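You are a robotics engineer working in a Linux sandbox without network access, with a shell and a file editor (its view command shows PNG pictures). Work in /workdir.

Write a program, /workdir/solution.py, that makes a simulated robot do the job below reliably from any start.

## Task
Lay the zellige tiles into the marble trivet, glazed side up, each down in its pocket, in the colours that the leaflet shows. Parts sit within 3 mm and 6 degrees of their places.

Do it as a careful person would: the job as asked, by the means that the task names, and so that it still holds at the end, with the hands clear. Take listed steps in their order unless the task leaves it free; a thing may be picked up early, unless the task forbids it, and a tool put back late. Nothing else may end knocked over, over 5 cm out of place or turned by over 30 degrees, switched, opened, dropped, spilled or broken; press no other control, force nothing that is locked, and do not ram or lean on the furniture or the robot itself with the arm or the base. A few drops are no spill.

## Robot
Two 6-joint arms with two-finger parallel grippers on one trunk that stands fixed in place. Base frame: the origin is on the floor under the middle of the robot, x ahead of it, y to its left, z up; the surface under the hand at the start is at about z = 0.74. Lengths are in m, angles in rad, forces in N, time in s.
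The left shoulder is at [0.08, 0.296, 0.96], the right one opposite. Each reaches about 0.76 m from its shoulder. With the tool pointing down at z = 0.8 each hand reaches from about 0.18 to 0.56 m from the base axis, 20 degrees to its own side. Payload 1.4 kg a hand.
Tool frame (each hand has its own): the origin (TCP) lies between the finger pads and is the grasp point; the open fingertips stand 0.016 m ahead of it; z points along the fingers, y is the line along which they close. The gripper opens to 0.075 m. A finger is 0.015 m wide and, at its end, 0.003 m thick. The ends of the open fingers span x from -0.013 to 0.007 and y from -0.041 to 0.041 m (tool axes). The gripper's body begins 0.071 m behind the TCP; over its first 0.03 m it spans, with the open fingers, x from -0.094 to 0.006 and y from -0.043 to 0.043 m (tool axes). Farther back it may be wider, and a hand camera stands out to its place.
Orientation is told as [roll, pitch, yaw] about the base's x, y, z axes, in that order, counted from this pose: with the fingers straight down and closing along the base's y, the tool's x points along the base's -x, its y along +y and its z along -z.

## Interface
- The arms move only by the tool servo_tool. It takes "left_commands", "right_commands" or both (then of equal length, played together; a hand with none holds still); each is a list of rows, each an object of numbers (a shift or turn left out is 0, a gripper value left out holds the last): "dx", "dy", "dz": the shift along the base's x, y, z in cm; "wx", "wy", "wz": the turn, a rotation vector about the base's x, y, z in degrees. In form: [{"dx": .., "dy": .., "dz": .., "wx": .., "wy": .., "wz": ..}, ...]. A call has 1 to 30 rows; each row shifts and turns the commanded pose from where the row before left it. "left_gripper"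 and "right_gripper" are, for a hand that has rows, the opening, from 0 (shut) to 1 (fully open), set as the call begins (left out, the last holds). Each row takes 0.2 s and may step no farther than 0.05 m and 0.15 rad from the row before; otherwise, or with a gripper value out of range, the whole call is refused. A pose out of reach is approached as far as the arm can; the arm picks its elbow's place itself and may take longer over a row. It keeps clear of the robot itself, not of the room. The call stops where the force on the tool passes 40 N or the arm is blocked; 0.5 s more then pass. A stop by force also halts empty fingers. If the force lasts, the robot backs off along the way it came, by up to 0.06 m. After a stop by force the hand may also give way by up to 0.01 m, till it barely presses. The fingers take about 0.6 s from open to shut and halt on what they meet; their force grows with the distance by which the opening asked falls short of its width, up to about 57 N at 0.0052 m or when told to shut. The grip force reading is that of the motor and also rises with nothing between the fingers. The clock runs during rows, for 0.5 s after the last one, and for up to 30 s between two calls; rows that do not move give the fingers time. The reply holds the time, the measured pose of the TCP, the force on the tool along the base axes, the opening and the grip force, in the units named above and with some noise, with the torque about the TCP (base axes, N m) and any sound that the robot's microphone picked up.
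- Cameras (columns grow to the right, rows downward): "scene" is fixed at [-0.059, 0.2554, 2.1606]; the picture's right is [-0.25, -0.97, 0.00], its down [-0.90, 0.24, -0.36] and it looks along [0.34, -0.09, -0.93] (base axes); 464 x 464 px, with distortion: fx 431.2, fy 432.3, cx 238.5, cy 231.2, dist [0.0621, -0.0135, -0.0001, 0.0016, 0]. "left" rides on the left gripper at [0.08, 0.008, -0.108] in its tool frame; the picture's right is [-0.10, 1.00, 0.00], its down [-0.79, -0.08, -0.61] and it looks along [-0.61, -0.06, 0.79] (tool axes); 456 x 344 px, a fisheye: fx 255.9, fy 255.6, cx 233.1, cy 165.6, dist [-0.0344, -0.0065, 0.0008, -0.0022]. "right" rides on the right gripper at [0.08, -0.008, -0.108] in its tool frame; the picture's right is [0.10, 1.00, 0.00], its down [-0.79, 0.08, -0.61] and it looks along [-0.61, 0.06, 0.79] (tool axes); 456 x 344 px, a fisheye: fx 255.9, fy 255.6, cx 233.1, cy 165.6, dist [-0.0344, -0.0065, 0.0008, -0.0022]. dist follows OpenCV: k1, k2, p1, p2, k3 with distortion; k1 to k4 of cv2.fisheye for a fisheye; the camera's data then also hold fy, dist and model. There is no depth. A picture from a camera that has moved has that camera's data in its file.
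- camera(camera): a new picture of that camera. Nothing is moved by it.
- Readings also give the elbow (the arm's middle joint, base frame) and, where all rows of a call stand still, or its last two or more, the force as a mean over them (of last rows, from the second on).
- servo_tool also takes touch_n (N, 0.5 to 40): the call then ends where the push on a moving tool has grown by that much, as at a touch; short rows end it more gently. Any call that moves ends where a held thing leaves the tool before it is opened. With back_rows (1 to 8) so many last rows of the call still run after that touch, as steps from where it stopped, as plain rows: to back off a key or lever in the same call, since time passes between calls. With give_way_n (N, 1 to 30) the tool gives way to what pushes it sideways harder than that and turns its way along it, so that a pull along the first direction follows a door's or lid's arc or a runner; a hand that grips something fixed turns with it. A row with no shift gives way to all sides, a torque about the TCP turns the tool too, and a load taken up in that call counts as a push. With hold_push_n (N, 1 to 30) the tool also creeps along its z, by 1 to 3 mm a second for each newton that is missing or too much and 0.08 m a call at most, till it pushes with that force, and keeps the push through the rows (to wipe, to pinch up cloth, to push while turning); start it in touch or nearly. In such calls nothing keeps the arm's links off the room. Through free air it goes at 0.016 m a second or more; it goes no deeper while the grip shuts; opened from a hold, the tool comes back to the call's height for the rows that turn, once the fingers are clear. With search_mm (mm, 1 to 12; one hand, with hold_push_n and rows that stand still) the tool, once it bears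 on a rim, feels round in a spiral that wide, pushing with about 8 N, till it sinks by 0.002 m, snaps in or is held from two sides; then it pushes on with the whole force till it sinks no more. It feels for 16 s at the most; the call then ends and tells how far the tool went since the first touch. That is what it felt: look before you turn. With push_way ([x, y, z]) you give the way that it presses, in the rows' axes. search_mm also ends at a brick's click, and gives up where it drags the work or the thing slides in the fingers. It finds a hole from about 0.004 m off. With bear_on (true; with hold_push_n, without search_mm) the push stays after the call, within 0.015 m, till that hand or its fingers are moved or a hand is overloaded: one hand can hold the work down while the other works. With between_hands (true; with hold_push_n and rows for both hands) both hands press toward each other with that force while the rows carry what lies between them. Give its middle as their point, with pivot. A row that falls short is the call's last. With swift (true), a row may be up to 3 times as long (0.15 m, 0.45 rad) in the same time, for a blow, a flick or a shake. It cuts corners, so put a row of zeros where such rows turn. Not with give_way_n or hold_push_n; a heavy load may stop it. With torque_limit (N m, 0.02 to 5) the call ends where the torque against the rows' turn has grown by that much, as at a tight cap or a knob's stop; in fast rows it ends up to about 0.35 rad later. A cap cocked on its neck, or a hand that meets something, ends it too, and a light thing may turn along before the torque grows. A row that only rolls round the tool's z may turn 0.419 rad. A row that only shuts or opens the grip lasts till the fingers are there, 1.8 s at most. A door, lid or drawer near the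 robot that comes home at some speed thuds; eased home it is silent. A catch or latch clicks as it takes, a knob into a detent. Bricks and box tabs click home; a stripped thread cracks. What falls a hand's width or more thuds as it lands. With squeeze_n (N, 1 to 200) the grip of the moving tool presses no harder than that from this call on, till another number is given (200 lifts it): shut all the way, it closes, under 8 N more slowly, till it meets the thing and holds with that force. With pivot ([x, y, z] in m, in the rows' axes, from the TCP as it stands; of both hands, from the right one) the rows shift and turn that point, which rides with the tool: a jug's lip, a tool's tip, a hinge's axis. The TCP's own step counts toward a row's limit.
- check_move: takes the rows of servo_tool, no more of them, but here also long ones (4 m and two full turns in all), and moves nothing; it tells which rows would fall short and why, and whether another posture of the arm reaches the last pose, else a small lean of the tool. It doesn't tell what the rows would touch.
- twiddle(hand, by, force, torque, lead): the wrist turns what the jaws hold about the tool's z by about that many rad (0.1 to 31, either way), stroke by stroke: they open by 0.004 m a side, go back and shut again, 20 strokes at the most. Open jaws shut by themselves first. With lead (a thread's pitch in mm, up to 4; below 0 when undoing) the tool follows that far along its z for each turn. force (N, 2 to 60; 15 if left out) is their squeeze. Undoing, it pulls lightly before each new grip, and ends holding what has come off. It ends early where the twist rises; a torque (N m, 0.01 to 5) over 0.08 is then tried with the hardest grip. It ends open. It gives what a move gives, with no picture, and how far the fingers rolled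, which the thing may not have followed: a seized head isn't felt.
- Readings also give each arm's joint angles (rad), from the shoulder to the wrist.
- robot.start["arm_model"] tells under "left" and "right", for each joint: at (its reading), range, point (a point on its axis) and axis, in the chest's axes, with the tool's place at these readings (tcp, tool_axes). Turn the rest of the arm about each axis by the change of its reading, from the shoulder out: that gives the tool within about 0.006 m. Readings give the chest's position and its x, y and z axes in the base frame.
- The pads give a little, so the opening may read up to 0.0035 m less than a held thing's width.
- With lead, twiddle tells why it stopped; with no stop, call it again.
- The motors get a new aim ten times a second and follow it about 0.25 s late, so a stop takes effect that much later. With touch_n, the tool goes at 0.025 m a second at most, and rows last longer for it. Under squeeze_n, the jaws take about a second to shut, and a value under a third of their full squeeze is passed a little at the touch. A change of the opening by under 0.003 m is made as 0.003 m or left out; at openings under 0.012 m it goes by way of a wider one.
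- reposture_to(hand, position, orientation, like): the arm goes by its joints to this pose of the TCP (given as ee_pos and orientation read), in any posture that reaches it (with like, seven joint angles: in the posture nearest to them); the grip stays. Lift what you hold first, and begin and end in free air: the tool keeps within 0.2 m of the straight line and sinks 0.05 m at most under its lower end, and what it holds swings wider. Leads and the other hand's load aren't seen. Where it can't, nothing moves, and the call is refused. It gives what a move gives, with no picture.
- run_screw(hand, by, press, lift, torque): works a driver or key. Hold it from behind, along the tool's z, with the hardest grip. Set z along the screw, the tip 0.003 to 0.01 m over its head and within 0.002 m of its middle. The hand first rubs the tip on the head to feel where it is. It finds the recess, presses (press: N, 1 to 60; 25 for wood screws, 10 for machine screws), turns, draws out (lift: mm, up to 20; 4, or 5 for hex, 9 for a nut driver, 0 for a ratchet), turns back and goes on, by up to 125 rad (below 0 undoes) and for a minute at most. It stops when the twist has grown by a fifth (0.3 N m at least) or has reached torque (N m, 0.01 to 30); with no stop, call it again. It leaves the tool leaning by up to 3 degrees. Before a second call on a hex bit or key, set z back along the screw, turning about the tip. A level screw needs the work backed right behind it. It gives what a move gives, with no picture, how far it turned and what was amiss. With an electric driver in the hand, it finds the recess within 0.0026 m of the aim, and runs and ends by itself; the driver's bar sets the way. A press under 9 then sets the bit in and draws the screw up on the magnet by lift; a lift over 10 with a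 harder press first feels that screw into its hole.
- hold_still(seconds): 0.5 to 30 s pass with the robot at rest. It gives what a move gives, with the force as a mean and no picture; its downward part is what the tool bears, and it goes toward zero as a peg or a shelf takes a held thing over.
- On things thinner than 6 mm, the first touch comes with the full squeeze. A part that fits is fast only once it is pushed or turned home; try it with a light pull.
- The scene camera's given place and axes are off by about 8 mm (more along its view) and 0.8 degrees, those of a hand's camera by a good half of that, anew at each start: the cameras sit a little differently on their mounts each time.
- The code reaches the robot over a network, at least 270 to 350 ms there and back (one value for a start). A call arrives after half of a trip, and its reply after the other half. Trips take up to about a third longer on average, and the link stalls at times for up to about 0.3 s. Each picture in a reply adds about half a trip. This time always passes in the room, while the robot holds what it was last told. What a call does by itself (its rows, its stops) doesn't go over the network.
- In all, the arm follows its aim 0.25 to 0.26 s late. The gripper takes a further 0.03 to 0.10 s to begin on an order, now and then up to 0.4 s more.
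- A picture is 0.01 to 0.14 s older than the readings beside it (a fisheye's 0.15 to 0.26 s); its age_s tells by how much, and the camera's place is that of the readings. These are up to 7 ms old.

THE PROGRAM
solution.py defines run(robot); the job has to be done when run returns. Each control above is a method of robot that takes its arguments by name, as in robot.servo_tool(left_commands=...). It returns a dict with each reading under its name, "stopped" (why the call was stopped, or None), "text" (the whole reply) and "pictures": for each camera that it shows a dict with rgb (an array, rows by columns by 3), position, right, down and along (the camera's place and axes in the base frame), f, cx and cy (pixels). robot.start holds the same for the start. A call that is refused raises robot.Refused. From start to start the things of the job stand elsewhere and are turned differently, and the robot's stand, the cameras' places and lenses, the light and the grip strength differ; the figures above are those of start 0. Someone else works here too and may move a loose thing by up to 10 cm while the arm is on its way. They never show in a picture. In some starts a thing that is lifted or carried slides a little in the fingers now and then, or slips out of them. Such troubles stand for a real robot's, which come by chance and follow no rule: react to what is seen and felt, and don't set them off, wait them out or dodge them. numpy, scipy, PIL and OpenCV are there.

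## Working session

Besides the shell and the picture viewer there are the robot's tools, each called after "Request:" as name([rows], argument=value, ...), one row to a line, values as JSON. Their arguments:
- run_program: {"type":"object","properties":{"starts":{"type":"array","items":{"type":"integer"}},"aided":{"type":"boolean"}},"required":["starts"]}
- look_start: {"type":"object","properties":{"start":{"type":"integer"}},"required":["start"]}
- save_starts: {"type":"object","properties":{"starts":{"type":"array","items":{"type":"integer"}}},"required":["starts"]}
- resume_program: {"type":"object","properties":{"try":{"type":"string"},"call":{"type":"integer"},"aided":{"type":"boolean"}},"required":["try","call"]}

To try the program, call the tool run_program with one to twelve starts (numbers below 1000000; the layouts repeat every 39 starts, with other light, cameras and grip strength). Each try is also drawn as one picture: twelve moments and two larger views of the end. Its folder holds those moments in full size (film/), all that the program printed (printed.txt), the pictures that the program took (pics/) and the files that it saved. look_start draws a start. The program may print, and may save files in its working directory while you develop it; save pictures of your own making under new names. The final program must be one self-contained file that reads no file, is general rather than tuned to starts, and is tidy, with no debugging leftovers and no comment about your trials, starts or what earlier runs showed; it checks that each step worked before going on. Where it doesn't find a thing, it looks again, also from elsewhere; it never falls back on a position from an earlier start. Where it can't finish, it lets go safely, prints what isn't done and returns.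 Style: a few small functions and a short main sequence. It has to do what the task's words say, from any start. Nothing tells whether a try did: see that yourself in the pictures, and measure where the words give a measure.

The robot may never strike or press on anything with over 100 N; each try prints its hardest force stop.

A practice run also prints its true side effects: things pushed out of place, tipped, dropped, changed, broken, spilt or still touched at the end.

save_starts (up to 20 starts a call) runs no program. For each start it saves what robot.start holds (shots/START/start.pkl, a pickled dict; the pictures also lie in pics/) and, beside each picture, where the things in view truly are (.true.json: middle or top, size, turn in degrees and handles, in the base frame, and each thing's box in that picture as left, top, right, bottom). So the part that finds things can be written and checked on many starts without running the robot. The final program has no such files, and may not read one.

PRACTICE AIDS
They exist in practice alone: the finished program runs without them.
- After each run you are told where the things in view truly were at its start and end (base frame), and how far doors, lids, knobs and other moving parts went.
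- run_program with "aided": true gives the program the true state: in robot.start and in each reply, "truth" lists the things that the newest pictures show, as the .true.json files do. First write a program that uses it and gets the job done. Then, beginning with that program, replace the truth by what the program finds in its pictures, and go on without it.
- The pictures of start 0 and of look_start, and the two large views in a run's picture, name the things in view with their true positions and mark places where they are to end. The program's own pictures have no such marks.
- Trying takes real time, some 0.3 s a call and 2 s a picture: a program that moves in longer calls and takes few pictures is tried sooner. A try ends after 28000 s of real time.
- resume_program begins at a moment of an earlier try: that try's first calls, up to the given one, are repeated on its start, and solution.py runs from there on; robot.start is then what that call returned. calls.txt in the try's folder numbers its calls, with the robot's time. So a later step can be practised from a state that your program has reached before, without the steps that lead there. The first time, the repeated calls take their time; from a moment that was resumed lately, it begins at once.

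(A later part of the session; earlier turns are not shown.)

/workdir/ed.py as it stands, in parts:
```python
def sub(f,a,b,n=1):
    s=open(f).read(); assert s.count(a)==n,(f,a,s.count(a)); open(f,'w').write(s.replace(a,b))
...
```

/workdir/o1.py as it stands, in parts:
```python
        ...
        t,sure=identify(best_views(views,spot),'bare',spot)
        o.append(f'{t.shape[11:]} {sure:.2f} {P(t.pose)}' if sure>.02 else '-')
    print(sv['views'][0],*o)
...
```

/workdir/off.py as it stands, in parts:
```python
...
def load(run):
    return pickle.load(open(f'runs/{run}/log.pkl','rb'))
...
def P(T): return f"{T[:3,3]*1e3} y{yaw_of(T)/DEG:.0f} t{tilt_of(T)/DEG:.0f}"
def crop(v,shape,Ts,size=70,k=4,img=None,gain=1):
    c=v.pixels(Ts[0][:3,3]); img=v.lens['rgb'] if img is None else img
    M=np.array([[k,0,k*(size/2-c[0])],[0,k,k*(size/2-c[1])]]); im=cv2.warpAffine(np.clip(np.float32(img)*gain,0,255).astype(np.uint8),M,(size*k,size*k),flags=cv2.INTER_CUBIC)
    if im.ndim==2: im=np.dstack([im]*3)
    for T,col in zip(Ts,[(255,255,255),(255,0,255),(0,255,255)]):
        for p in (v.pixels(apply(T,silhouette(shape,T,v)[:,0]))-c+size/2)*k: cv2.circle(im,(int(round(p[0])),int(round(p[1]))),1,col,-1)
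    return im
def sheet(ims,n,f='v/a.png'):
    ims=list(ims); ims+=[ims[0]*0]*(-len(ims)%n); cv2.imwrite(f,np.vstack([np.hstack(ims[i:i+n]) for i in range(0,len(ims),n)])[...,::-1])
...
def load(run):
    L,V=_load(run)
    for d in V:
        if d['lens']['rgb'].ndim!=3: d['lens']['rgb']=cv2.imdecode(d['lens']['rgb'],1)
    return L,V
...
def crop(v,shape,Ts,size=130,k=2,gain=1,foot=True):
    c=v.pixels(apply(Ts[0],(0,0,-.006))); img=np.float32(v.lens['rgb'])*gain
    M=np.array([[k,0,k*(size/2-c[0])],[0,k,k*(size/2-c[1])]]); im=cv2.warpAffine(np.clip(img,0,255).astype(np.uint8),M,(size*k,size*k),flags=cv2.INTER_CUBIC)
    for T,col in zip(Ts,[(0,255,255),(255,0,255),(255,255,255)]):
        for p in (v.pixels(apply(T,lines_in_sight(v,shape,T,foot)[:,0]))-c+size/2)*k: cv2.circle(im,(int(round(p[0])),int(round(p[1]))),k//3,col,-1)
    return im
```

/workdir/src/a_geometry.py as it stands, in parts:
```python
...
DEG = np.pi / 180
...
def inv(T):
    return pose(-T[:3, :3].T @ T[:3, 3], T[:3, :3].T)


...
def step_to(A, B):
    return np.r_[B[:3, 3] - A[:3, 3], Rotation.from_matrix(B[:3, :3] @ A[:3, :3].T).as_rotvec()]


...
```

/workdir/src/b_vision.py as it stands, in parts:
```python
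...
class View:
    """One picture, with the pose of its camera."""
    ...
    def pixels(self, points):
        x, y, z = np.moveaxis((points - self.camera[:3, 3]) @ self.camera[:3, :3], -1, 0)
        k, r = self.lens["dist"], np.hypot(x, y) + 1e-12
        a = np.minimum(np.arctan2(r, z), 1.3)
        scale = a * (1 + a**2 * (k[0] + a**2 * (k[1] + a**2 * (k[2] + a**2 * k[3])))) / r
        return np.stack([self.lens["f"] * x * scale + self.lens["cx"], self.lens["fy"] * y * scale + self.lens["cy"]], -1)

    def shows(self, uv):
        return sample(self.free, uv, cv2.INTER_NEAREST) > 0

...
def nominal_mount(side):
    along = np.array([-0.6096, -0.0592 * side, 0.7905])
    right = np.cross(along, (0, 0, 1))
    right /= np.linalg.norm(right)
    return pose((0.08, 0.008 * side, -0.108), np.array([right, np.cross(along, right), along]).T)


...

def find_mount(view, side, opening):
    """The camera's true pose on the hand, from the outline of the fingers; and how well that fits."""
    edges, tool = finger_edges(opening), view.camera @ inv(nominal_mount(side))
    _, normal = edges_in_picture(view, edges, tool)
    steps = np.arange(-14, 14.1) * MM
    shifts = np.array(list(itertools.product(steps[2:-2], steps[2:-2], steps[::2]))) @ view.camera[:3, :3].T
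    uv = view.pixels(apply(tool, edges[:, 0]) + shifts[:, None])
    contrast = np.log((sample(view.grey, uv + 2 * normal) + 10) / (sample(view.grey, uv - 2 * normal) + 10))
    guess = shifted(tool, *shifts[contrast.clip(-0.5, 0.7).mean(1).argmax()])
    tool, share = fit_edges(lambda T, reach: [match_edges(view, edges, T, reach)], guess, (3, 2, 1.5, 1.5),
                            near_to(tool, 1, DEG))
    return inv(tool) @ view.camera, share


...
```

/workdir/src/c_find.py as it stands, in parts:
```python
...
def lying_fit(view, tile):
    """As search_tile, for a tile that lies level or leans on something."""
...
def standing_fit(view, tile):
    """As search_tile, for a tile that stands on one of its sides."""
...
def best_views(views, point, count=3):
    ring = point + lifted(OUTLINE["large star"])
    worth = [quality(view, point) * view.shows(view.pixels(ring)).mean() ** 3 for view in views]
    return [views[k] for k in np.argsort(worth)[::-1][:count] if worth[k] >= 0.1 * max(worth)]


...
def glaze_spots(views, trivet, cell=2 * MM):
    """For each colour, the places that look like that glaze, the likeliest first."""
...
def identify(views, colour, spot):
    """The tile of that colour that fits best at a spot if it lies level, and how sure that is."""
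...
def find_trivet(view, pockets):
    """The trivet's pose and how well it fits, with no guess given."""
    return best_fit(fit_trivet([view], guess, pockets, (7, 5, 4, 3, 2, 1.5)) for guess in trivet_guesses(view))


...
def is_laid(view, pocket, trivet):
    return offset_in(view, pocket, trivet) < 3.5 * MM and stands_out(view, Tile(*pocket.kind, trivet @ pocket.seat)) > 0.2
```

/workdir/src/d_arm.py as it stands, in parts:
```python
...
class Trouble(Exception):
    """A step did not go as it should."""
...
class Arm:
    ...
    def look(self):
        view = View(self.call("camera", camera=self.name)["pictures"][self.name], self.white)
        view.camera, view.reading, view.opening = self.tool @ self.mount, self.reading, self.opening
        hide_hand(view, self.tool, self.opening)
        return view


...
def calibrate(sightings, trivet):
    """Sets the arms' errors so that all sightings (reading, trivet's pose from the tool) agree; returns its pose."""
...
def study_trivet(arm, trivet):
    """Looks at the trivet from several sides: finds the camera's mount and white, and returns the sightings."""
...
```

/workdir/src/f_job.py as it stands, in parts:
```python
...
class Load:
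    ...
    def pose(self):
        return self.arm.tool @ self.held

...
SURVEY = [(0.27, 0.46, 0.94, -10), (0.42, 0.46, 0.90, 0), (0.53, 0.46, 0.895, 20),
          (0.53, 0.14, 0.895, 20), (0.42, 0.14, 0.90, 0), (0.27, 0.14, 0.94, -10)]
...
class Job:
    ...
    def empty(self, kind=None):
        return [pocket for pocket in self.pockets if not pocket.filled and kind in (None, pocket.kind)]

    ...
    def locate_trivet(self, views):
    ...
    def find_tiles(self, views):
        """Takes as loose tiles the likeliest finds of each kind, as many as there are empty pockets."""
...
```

```bash
cd /workdir; cat > z2.py <<'E'
import sys,glob,cv2,numpy as np
run=sys.argv[1]; 
fs=sorted(glob.glob(f'runs/{run}/pics/*.png'),key=lambda f:int(f.split('/')[-1].split('_')[0]))
if len(sys.argv)>2:
    a,b=int(sys.argv[2]),int(sys.argv[3]); fs=[f for f in fs if a<=int(f.split('/')[-1].split('_')[0])<=b]
else: fs=fs[-12:]
step=int(sys.argv[4]) if len(sys.argv)>4 else 1
fs=fs[::step][:20]
ims=[]
for f in fs:
    im=cv2.imread(f)[:300]; im=np.clip(im*(200/np.percentile(im,97)),0,255).astype(np.uint8); cv2.putText(im,f.split('/')[-1][:-4],(2,14),0,.55,(0,255,255),2); ims.append(im)
n=4; ims+=[ims[0]*0]*(-len(ims)%n)
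cv2.imwrite('v/a.png',np.vstack([np.hstack(ims[i:i+n]) for i in range(0,len(ims),n)]))
E
python3 z2.py 037_start132
```

```text
(no output)
```

View /workdir/v/a.png

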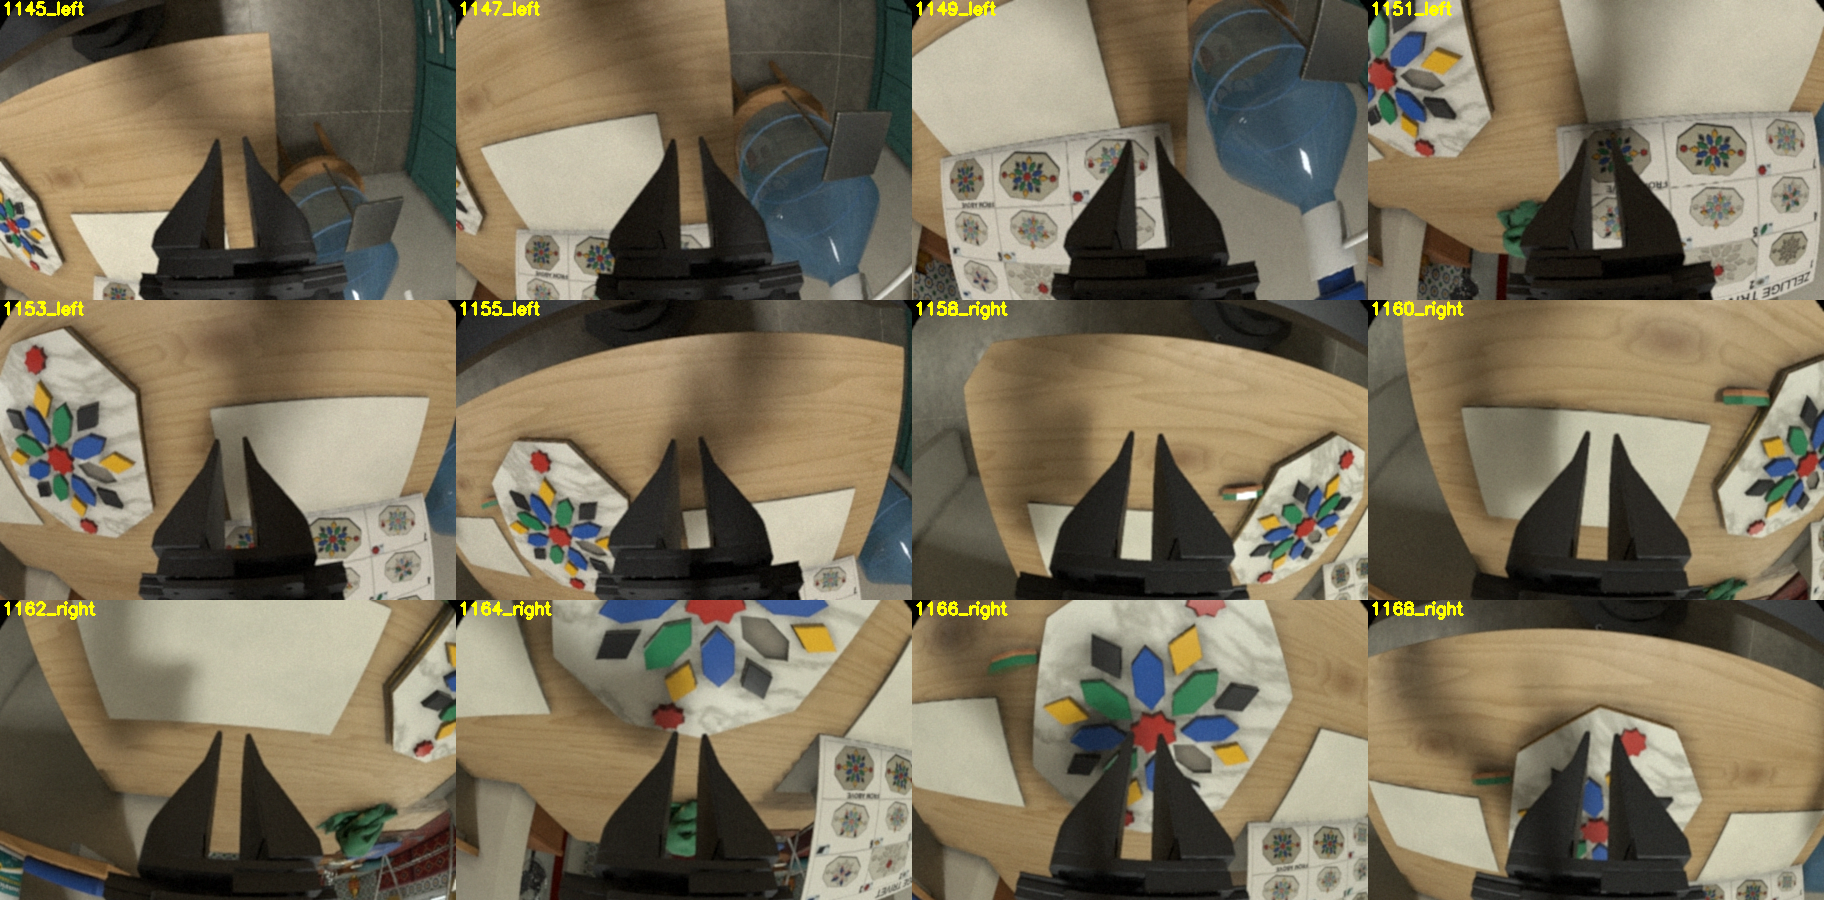

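```bash
cd /workdir; cat lib.py; cat > rp.py <<'E'
# offline replay of a run without hooks, from its pictures
from off import *
import glob,json,os
def pics(run):
    fs=sorted(glob.glob(f'runs/{run}/pics/*.png'),key=lambda f:int(f.split('/')[-1].split('_')[0]))
    return [f for f in fs if not f.split('/')[-1].startswith('000_')]
def picture(f):
    d=json.load(open(f[:-4]+'.json')); d['rgb']=cv2.imread(f)[...,::-1].copy(); return d
class FakeRobot:
    class Refused(Exception): pass
    start={n+k:v for n in('left','right') for k,v in (('_ee_pos',[.3,0,1]),('_orientation',[0,0,0]),('_width',.075))}
def view_of(job,f,opening):
    arm=job.arms['right' in f.split('/')[-1]]
    d=picture(f); arm.reading=View(d).camera@inv(nominal_mount(arm.side)); arm.opening=opening
    arm.call=lambda *a,**k:{'pictures':{arm.name:d}}
    v=arm.look(); v.f=f; v.arm=arm; v.n=int(f.split('/')[-1].split('_')[0]); return v
def bearings(run,verbose=True):
    job=Job(FakeRobot()); fs=pics(run); k=0
    while True:
        trivet,share=find_trivet(view_of(job,fs[k],.075),job.pockets); k+=1
        if share>.75: break
    S={}
    for arm in job.arms:
        views=[view_of(job,f,.045) for f in fs[k:k+6]]; k+=6
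        it=iter(views); arm.look=lambda: next(it); arm.travel=lambda *a,**k:None
        if verbose:
            for v in views:
                m,s=find_mount(v,arm.side,.045); print(arm.name,f'{s:.2f}',step_to(nominal_mount(arm.side),m)*U)
        S[arm]=study_trivet(arm,trivet); del arm.look
    job.trivet=calibrate(S,trivet)
    if verbose: print(P(job.trivet),[np.r_[a.errors[:6]/DEG,a.errors[6:9]*1e3,a.errors[9:]/DEG] for a in job.arms],[len(s) for s in S.values()],[a.white for a in job.arms])
    job.fs=fs; job.k=k
    return job
def surveys(job):
    "index ranges of the surveys"
    out=[]; fs=job.fs
    R=[]
    for f in fs:
        d=json.load(open(f[:-4]+'.json')); side=-1 if 'right' in f.split('/')[-1] else 1
        u,_,v=np.linalg.svd(np.array([d['right'],d['down'],d['along']],float).T)
        R.append((side,pose(d['position'],u@v)@inv(nominal_mount(side))))
    for i in range(job.k,len(fs)-11):
        if all(R[i+j][0]==(1 if j<6 else -1) and abs(R[i+j][1][0,3]-SURVEY[j%6][0])<.03 and R[i+j][1][2,3]>.86 for j in range(12)): out.append(i)
    return out
if __name__=='__main__':
    import sys
    for run in sys.argv[1:]:
        job=bearings(run); print([job.fs[i].split('/')[-1] for i in surveys(job)])
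E
python3 rp.py 037_start145 037_start132 037_start118
```

```text
import glob as _g, os as _o
exec(''.join(open(f).read() for f in sorted(_g.glob(_o.path.dirname(_o.path.abspath(__file__))+'/src/*.py'))))
np.set_printoptions(precision=3,suppress=True,linewidth=170)
left 0.95 [-3.5  0.1 -1.  -0.1 -0.3 -0.1]
left 0.93 [-4.6 -0.1  1.3  0.1 -0.1 -0.2]
left 0.95 [-4.5 -0.1  1.4  0.1 -0.2 -0.2]
left 0.92 [-4.6 -0.2  1.5  0.1 -0.2 -0.3]
left 0.98 [-1.7  1.7 -5.1  0.1  0.1  0. ]
left 0.90 [-4.6  0.6  0.1  0.   0.1  0.2]
right 0.00 [ 4.6  3.9 -5.   0.  -0.  -0. ]
right 0.69 [ 2.6  4.5 -1.7 -0.   0.   0. ]
right 0.41 [ 2.8  4.1 -6.1 -0.   0.   0. ]
right 0.65 [ 2.4  4.6 -1.3 -0.1  0.   0. ]
right 0.45 [ 1.6  4.7 -2.2  0.   0.  -0. ]
right 0.47 [ 1.2  4.7 -3.7 -0.   0.1  0.1]
[475.6 -86.2 760. ] y2 t0 [array([-1. ,  0.6,  0.2, -2.6, -2.1, -1.4, -2.5,  3.3, -1.3,  0.2, -1.1]), array([-1.3,  0.8, -2.3,  5.5, -0.8, -0.9,  2.5, -3.3, -0.7, -0.6, -0.3])] [6, 5] [array([189.6, 169.5, 138.9]), array([217.6, 191. , 157.6])]
['055_left.png', '471_left.png', '621_left.png', '754_left.png', '801_left.png', '852_left.png', '895_left.png', '928_left.png', '960_left.png', '993_left.png', '1136_left.png', '1277_left.png', '1421_left.png', '1499_left.png', '1570_left.png', '1622_left.png', '1727_left.png', '1830_left.png', '1958_left.png', '1994_left.png', '2066_left.png', '2109_left.png', '2152_left.png', '2194_left.png', '2253_left.png', '2316_left.png', '2369_left.png', '2395_left.png']
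left 0.00 [  6.5   0.6 -10.1   0.   -0.    0. ]
left 0.00 [ 4.9  0.5 -6.3 -0.  -0.  -0. ]
left 0.00 [ 6.1  0.6 -7.9  0.  -0.   0. ]
left 0.00 [  6.5   0.6 -10.1  -0.    0.   -0. ]
left 0.00 [ 6.1  0.6 -7.9 -0.   0.  -0. ]
left 0.00 [ 4.9  0.5 -6.3  0.  -0.  -0. ]
right 0.00 [-3.1  1.3  2.5  0.  -0.  -0. ]
right 0.00 [-1.2  1.7 -0.3 -0.1 -0.1  0. ]
right 0.00 [-3.1  1.3  2.5  0.   0.   0. ]
right 0.00 [-1.6  1.5 -0.5  0.   0.  -0. ]
right 0.00 [-1.6  1.5 -0.4 -0.  -0.   0. ]
right 0.00 [-2.7  1.3  0.4  0.   0.  -0. ]
[514.3 -86.8 760. ] y170 t0 [array([ 1.6,  1.7, -1.4,  3.1, -3.9, -0. ,  1.6,  4.7,  0.7,  0.4, -0.9]), array([ 0.3,  0.1,  0.8, -1.7,  0.9, -3.9, -1.6, -4.7,  0.3, -0.3, -0.9])] [4, 6] [array([174.4, 170.4, 154.5]), array([187.2, 185.3, 164.5])]
['055_left.png', '389_left.png', '426_left.png', '487_left.png', '604_left.png', '641_left.png', '677_left.png', '713_left.png', '746_left.png', '779_left.png', '936_left.png', '1145_left.png']
left 0.00 [ 0.3  1.   2.8  0.   0.  -0. ]
left 0.00 [ 0.3  1.   2.8 -0.  -0.   0. ]
left 0.00 [-0.2  1.   5.  -0.  -0.   0. ]
left 0.00 [ 0.3  1.   2.8 -0.  -0.  -0. ]
left 0.00 [-0.2  1.   5.  -0.  -0.  -0. ]
left 0.00 [ 1.   1.1  3.4 -0.  -0.   0. ]
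right 0.00 [-0.2 -1.   5.   0.  -0.   0. ]
right 0.00 [ 1.  -1.1  3.4  0.  -0.  -0. ]
right 0.00 [ 3.1 -1.3 -2.6  0.   0.   0. ]
right 0.00 [ 3.1 -1.3 -2.6  0.  -0.  -0. ]
right 0.00 [ 2.7 -1.3 -0.4  0.  -0.  -0. ]
right 0.00 [ 1.5 -1.1  1.2  0.   0.   0. ]
[565.   79.8 760. ] y102 t0 [array([-0.6,  0.6,  0.3, -2.1,  0.6, -2.9, -1. ,  3.8,  0. ,  0.1, -1. ]), array([-0.4,  0.9, -0.4, -0.4,  1.5,  1.6,  1. , -3.8,  1.4, -0.3, -0.8])] [6, 6] [array([189.9, 176. , 159.1]), array([197.2, 181.5, 164.2])]
['054_left.png', '261_left.png', '342_left.png', '384_left.png', '426_left.png', '482_left.png', '520_left.png', '609_left.png', '759_left.png', '1126_left.png']
```

```bash
cd /workdir; ls old; for d in old/src_v*; do echo $d; grep -h -A6 'def look' $d/d_arm.py | grep -c hide_hand; grep -h 'find_mount(' $d/*.py | grep -v def; done; cat > z3.py <<'E'
from rp import *
import sys
for run in sys.argv[1:]:
    job=Job(FakeRobot()); fs=pics(run); k=0
    while True:
        trivet,share=find_trivet(view_of(job,fs[k],.075),job.pockets); k+=1
        if share>.75: break
    for arm in job.arms:
        views=[view_of(job,f,.045) for f in fs[k:k+6]]; k+=6
        res=[]
        for masked in (1,0):
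            if not masked:
                for v in views: v.free[2:-2,2:-2]=1
            ms=sorted((find_mount(v,arm.side,.045) for v in views),key=lambda f:-f[1])
            st=np.array([step_to(nominal_mount(arm.side),m)*U for m,_ in ms])
            res.append(np.median(st[:3],0))
        print(run,arm.name,'masked',res[0][:3],'free',res[1],'sd',st.std(0)[:3],np.round([s for _,s in ms],2)*100)
E
python3 z3.py 037_start145 037_start132 037_start118 037_start124 037_start126 037_start127 037_start148 037_start149 036_start60
```

```text
final_v11.py
src_v1
src_v10
src_v2
src_v3
src_v4
src_v5
src_v6
src_v7
src_v8
src_v8b
src_v9
old/src_v1
1
    mounts = sorted((find_mount(view, arm.side, view.opening) for view in views), key=lambda fit: -fit[1])[:3]
old/src_v10
1
    mounts = sorted((find_mount(view, arm.side, view.opening) for view in views), key=lambda fit: -fit[1])[:3]
old/src_v2
1
    mounts = sorted((find_mount(view, arm.side, view.opening) for view in views), key=lambda fit: -fit[1])[:3]
old/src_v3
1
    mounts = sorted((find_mount(view, arm.side, view.opening) for view in views), key=lambda fit: -fit[1])[:3]
old/src_v4
1
    mounts = sorted((find_mount(view, arm.side, view.opening) for view in views), key=lambda fit: -fit[1])[:3]
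old/src_v5
1
    mounts = sorted((find_mount(view, arm.side, view.opening) for view in views), key=lambda fit: -fit[1])[:3]
old/src_v6
1
    mounts = sorted((find_mount(view, arm.side, view.opening) for view in views), key=lambda fit: -fit[1])[:3]
old/src_v7
1
    mounts = sorted((find_mount(view, arm.side, view.opening) for view in views), key=lambda fit: -fit[1])[:3]
old/src_v8
1
    mounts = sorted((find_mount(view, arm.side, view.opening) for view in views), key=lambda fit: -fit[1])[:3]
old/src_v8b
1
    mounts = sorted((find_mount(view, arm.side, view.opening) for view in views), key=lambda fit: -fit[1])[:3]
old/src_v9
1
    mounts = sorted((find_mount(view, arm.side, view.opening) for view in views), key=lambda fit: -fit[1])[:3]
037_start145 left masked [-3.5  0.1 -1. ] free [-4.7 -1.   1.9 -0.2 -0.2 -0.5] sd [0.3 0.3 0.3] [87. 84. 83. 78. 77. 73.]
037_start145 right masked [ 2.4  4.6 -1.7] free [ 4.5  3.6 -9.8 -0.1  0.9  0.2] sd [0.2 0.1 0.1] [88. 88. 87. 85. 84. 81.]
037_start132 left masked [ 6.1  0.6 -7.9] free [ 5.  -0.3 -9.6 -0.6  0.6 -0.1] sd [0.2 0.2 0.1] [87. 87. 84. 80. 80. 78.]
037_start132 right masked [-3.1  1.3  2.5] free [-2.7  1.   1.9  0.2 -0.2 -0.3] sd [0.2 0.3 0.2] [89. 89. 82. 82. 79. 77.]
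037_start118 left masked [0.3 1.  2.8] free [-0.4 -0.4  4.2 -0.4  0.3 -0.5] sd [0.1 0.2 0.1] [93. 90. 87. 82. 79. 78.]
037_start118 right masked [ 1.  -1.1  3.4] free [ 0.2  0.1  0.2 -0.2  0.8  0.7] sd [0.1 0.2 0.1] [87. 87. 85. 83. 80. 78.]
037_start124 left masked [-4.5 -0.4  9.1] free [-4.6 -0.4  7.4 -0.2  0.4 -0. ] sd [0.2 0.2 0.2] [93. 91. 88. 83. 83. 82.]
037_start124 right masked [-1.2  6.4  4.3] free [-1.3  7.1  3.3  0.3  0.3  0.2] sd [0.3 0.4 0.2] [89. 89. 81. 79. 68. 66.]
037_start126 left masked [-3.9 -2.4  0.8] free [-4.3 -2.7  2.2 -0.6  0.2  0.2] sd [0.1 0.2 0.1] [90. 87. 84. 83. 81. 80.]
037_start126 right masked [ 0.7  2.4 -3.6] free [ 1.   1.2 -5.6 -0.1  0.6 -0.3] sd [0.4 0.3 0.3] [88. 85. 81. 81. 77. 77.]
037_start127 left masked [ 1.9 -2.8  1.2] free [ 0.7 -3.8  1.4 -0.1  0.6 -0.3] sd [0.1 0.2 0.2] [92. 90. 90. 88. 82. 81.]
037_start127 right masked [ 5.9  2.4 -0.7] free [ 5.   2.4 -4.  -0.2  0.9  0. ] sd [0.4 0.2 0.3] [91. 90. 87. 87. 87. 82.]
037_start148 left masked [0.2 5.1 3.7] free [-0.6  3.1  2.6 -0.4  0.5 -0.7] sd [0.3 0.1 0.2] [95. 91. 88. 81. 81. 76.]
037_start148 right masked [ 0.5  1.  -2.2] free [-0.6  1.6 -2.  -0.2  0.2  0.4] sd [0.2 0.1 0.1] [91. 88. 88. 87. 86. 83.]
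037_start149 left masked [-0.9  0.9 -0.6] free [-0.9 -0.8 -0.6 -0.6 -0.2 -0.1] sd [0.3 0.2 0.1] [92. 91. 89. 87. 84. 82.]
037_start149 right masked [-9.4 -0.4 11.9] free [-9.   0.  10.9  0.2 -0.3  0.2] sd [0.2 0.1 0.1] [96. 95. 94. 93. 84. 82.]
036_start60 left masked [-4.8  0.6  0.8] free [-5.  -0.1  0.7 -0.1  0.3 -0.4] sd [0.1 0.2 0.2] [91. 87. 85. 83. 82. 82.]
036_start60 right masked [-2.6  4.6 -0.6] free [-2.5  5.1 -1.2  0.2  0.2  0.4] sd [0.2 0.1 0.1] [88. 86. 86. 83. 82. 76.]
```

```bash
cd /workdir; cat ed.py; python3 - <<'E'
from ed import *
sub(D,'''    mounts = sorted((find_mount(view, arm.side, view.opening) for view in views), key=lambda fit: -fit[1])[:3]
''','''    mounts = sorted((find_mount(view.lens, arm.side, view.opening) for view in views), key=lambda fit: -fit[1])[:3]
    if mounts[0][1] < 0.6:
        raise Trouble(f"the {arm.name} hand's fingers are not seen well")
''')
sub(B,'''def find_mount(view, side, opening):
    """The camera's true pose on the hand, from the outline of the fingers; and how well that fits."""
''','''def find_mount(picture, side, opening):
    """The camera's true pose on the hand, from the outline of the fingers; and how well that fits."""
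    view = View(picture)
''')
E
sed -i 's/find_mount(v,arm.side/find_mount(v.lens,arm.side/' rp.py
cat >> rp.py <<'E'
def replay_survey(job,i,verbose=True):
    views=[view_of(job,f,.014) for f in job.fs[i:i+12]]
    for p in job.pockets: p.filled=False
    try: job.locate_trivet(best_views(views,job.trivet[:3,3]))
    except Trouble: pass
    for _ in range(2):
        for p in job.pockets:
            best=best_views(views,(job.trivet@p.seat)[:3,3]); p.filled=any(is_laid(v,p,job.trivet) for v in best)
        job.locate_trivet(best_views(views,job.trivet[:3,3]))
    job.find_tiles(views)
    return views
def index_of(job,n): return next(i for i,f in enumerate(job.fs) if int(f.split('/')[-1].split('_')[0])==n)
E
cat > z4.py <<'E'
from rp import *
import sys
run=sys.argv[1]; near=np.array(eval(sys.argv[2])); job=bearings(run,False); ims=[]
for n in map(int,sys.argv[3:]):
    i=index_of(job,n); views=replay_survey(job,i)
    print('survey',n,'laid',19-len(job.empty()),P(job.trivet))
    for colour,spots in glaze_spots(views,job.trivet).items():
        for s in spots:
            if np.hypot(*(s[:2]-near))<.06:
                t,sure=identify(best_views(views,s),colour,s); print('   spot',colour,s*1e3,f'{sure:.2f}',t and (t.name,P(t.pose)))
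    ts=[t for t in job.tiles if np.hypot(*(t.pose[:2,3]-near))<.06]
    v=view_of(job,job.fs[i+12],.075)
    for t in ts:
        if not v.shows(v.pixels(t.pose[None,:3,3]))[0]: continue
        l,s=lying_fit(v,t),standing_fit(v,t)
        print('  ',v.n,t.name,'lying',P(l[0]),f'{l[1]:.0f} {l[2]:.2f}','standing',P(s[0]),f'{s[1]:.0f} {s[2]:.2f}')
        ims.append(crop(v,t.shape,[l[0],s[0]],130,3))
sheet(ims,4)
E
python3 z4.py 037_start132 '(.39,-.28)' 604 641 677 713 746 779
```

```text
def sub(f,a,b,n=1):
    s=open(f).read(); assert s.count(a)==n,(f,a,s.count(a)); open(f,'w').write(s.replace(a,b))
def between(f,a,b,new):
    s=open(f).read(); i=s.index(a); k=s.index(b,i) if b else len(s); open(f,'w').write(s[:i]+new+s[k:])
A,B,C,D,E,F=[f'src/{x}.py' for x in 'a_geometry b_vision c_find d_arm e_plan f_job'.split()]
survey 604 laid 3 [496. -88. 760.] y169 t0
   spot green [ 416. -238.  760.] 0.00 None
   spot bare [ 406. -258.  760.] 0.00 None
survey 641 laid 4 [495.9 -88.1 760. ] y169 t0
   spot green [ 418. -246.  760.] 0.00 None
   spot bare [ 408. -262.  760.] 0.00 None
survey 677 laid 4 [495.6 -87.1 760. ] y169 t0
   spot green [ 416. -240.  760.] 0.01 ('green petal', '[ 421.9 -254.2  760. ] y100 t0')
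   spot bare [ 408. -262.  760.] 0.00 None
survey 713 laid 5 [494.8 -88.5 760. ] y169 t0
   spot green [ 416. -238.  760.] 0.00 None
   spot bare [ 406. -256.  760.] 0.00 None
survey 746 laid 5 [495.6 -87.6 760. ] y169 t0
   spot green [ 418. -250.  760.] 0.00 ('green petal', '[ 430.4 -261.1  760.1] y108 t0')
   spot bare [ 406. -258.  760.] 0.00 None
survey 779 laid 4 [495.9 -88.6 760. ] y169 t0
   spot green [ 416. -242.  760.] 0.01 ('green petal', '[ 422.4 -254.8  760. ] y100 t0')
   spot bare [ 408. -264.  760.] 0.00 NoneTraceback (most recent call last):
  File "/workdir/z4.py", line 18, in <module>
    sheet(ims,4)
    ~~~~~^^^^^^^
  File "/workdir/off.py", line 18, in sheet
    ims=list(ims); ims+=[ims[0]*0]*(-len(ims)%n); cv2.imwrite(f,np.vstack([np.hstack(ims[i:i+n]) for i in range(0,len(ims),n)])[...,::-1])
                         ~~~^^^
IndexError: list index out of range
```

View /workdir/v/a.png

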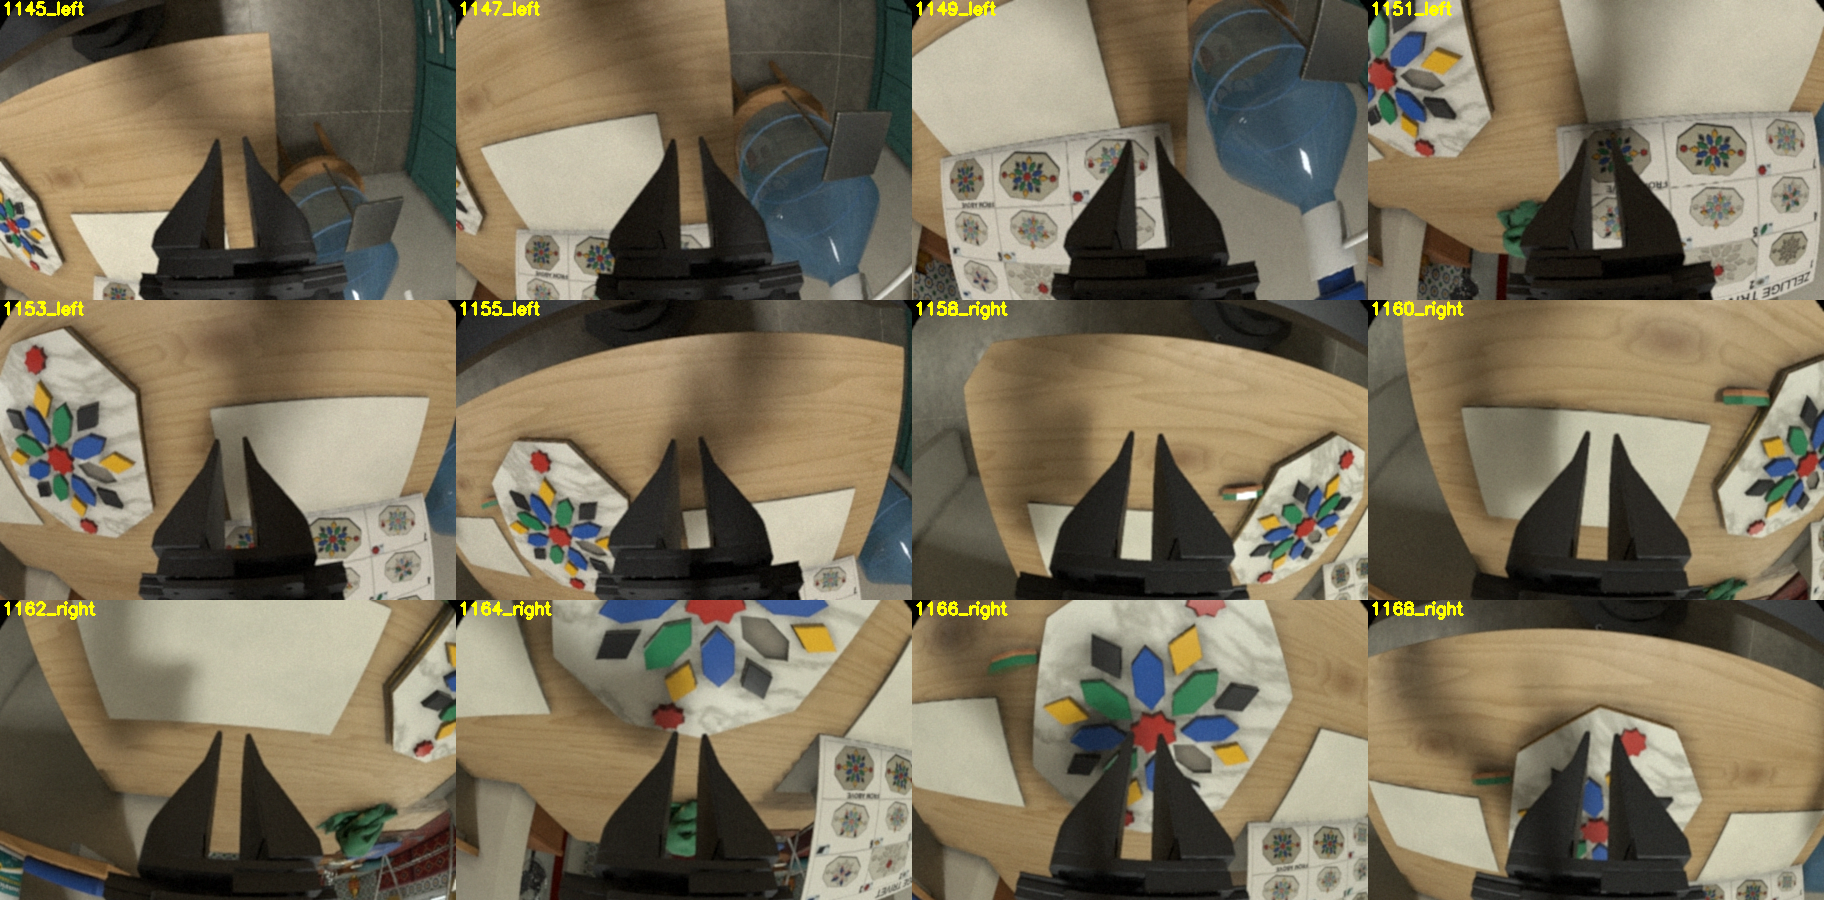

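```bash
cd /workdir; grep -c 'stood on its side' runs/*/printed.txt | grep -v ':0'; cat > z5.py <<'E'
from rp import *
import sys
run=sys.argv[1]; near=np.array(eval(sys.argv[2])+(.76,)); a,b=map(int,sys.argv[3:5]); job=bearings(run,False); ims=[]
sv=surveys(job); insv={i+j:i for i in sv for j in range(12)}
i=index_of(job,a)
while i<len(job.fs):
    if i in insv:
        v=best_views([view_of(job,f,.014) for f in job.fs[insv[i]:insv[i]+12]],near)[0]; i=insv[i]+12; tag='S'
    else: v=view_of(job,job.fs[i],.05); i+=1; tag=''
    if v.n>b: break
    c=v.pixels(near); d=np.linalg.norm(v.camera[:3,3]-near)
    if not(0<c[0]<456 and 0<c[1]<300): continue
    size=.16/d*256; k=300/size
    M=np.array([[k,0,k*(size/2-c[0])],[0,k,k*(size/2-c[1])]]); im=cv2.warpAffine(np.clip(v.rgb*200,0,255).astype(np.uint8),M,(300,300),flags=cv2.INTER_CUBIC)
    cv2.putText(im,f'{v.n}{tag}',(2,16),0,.6,(255,255,0),2); ims.append(im)
sheet(ims[:24],6)
E
python3 z5.py 037_start118 '(.52,.29)' 261 545
```

```text
runs/027_start37/printed.txt:1
runs/029_start32/printed.txt:1
runs/031_start15/printed.txt:4
runs/037_start118/printed.txt:2
runs/037_start154/printed.txt:1
```

View /workdir/v/a.png

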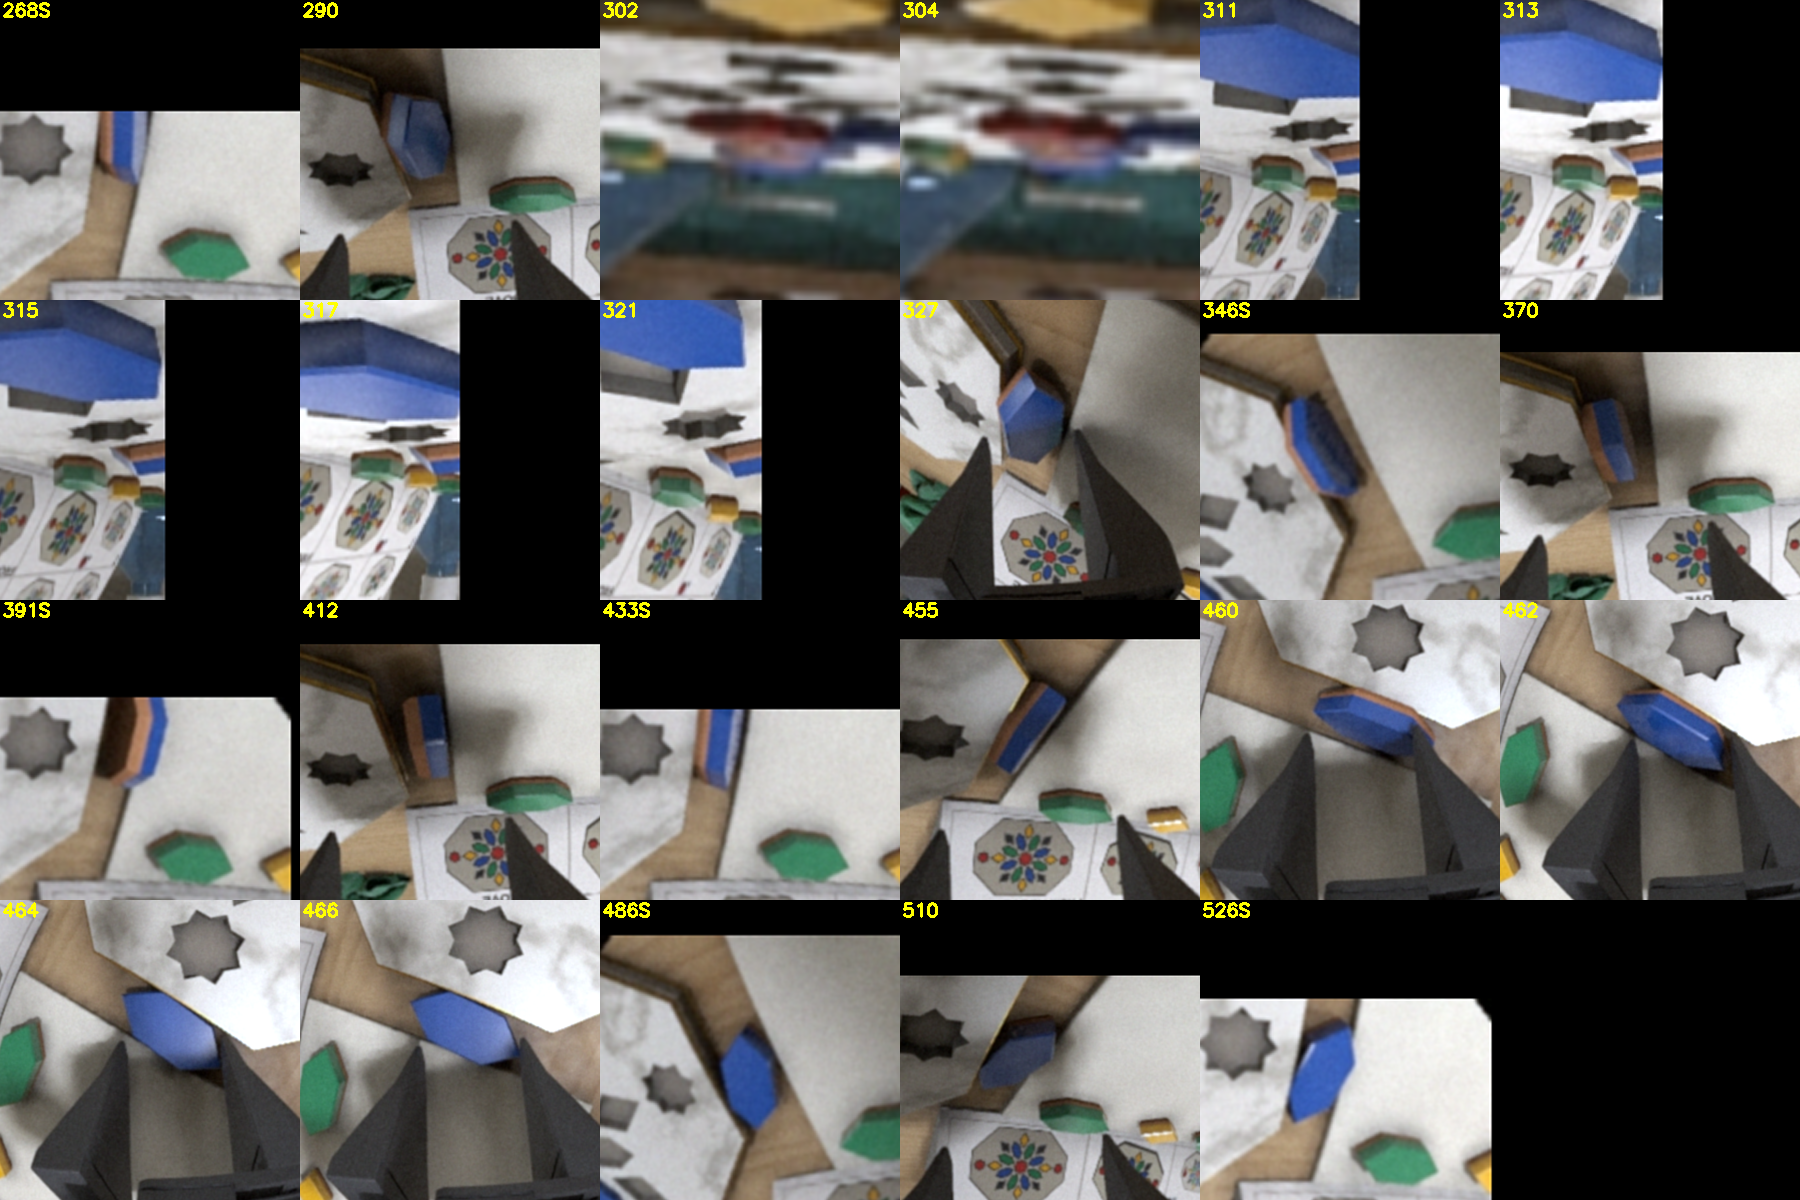

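```bash
cd /workdir; for r in 027_start37 029_start32 031_start15; do echo $r; grep -B3 'stood on its side' runs/$r/trace.txt | grep 'study'; done; grep -h 'study' runs/03[2-6]*/trace.txt | awk '{print $0}' | grep -E ' t(4[0-9]|[5-9][0-9]) ' | head; python3 z5.py 037_start145 '(.42,-.54)' 754 1200; cp v/a.png v/b.png; python3 rp.py 037_start154 | tail -2
```

```text
027_start37
  study v103 yellow diamond 0.87 [506.5 321.3 765.4] y90 t0  err[ 9.5 -6.7  0.9] tilt 0/0
  study v104 yellow diamond 0.82 [340.6 273.4 758.6] y-88 t90  err[ 3.1 -7.3  4.6] tilt 90/90
029_start32
  study v234 green petal 0.77 [413.1 -95.  777.5] y11 t90 
031_start15
  study v81 bare overturned petal 0.60 [381.8 595.9 759.5] y-141 t90 
  study v193 bare overturned petal 0.74 [396.5 585.7 760.2] y-135 t90 
  study v232 bare overturned petal 0.73 [397.2 585.1 760. ] y-135 t90 
  study v257 bare overturned petal 0.73 [390.7 580.9 759.7] y-135 t90 
  study v116 yellow diamond 0.57 [235.6 287.  759.5] y145 t42 
[513.6  22.7 760. ] y101 t0 [array([-1.6,  0.3, -0.1, -2.2,  2.1, -2. , -2. , -0.6,  1.3,  0.2, -0.6]), array([-0.9,  0.5,  0.7,  0.7, -1.4,  4.9,  2. ,  0.6, -0. , -0.2, -1. ])] [6, 5] [array([166.4, 154.6, 136.1]), array([189.9, 156.8, 127.4])]
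['058_left.png', '140_left.png', '292_left.png', '386_left.png', '550_left.png', '913_left.png', '969_left.png']
```

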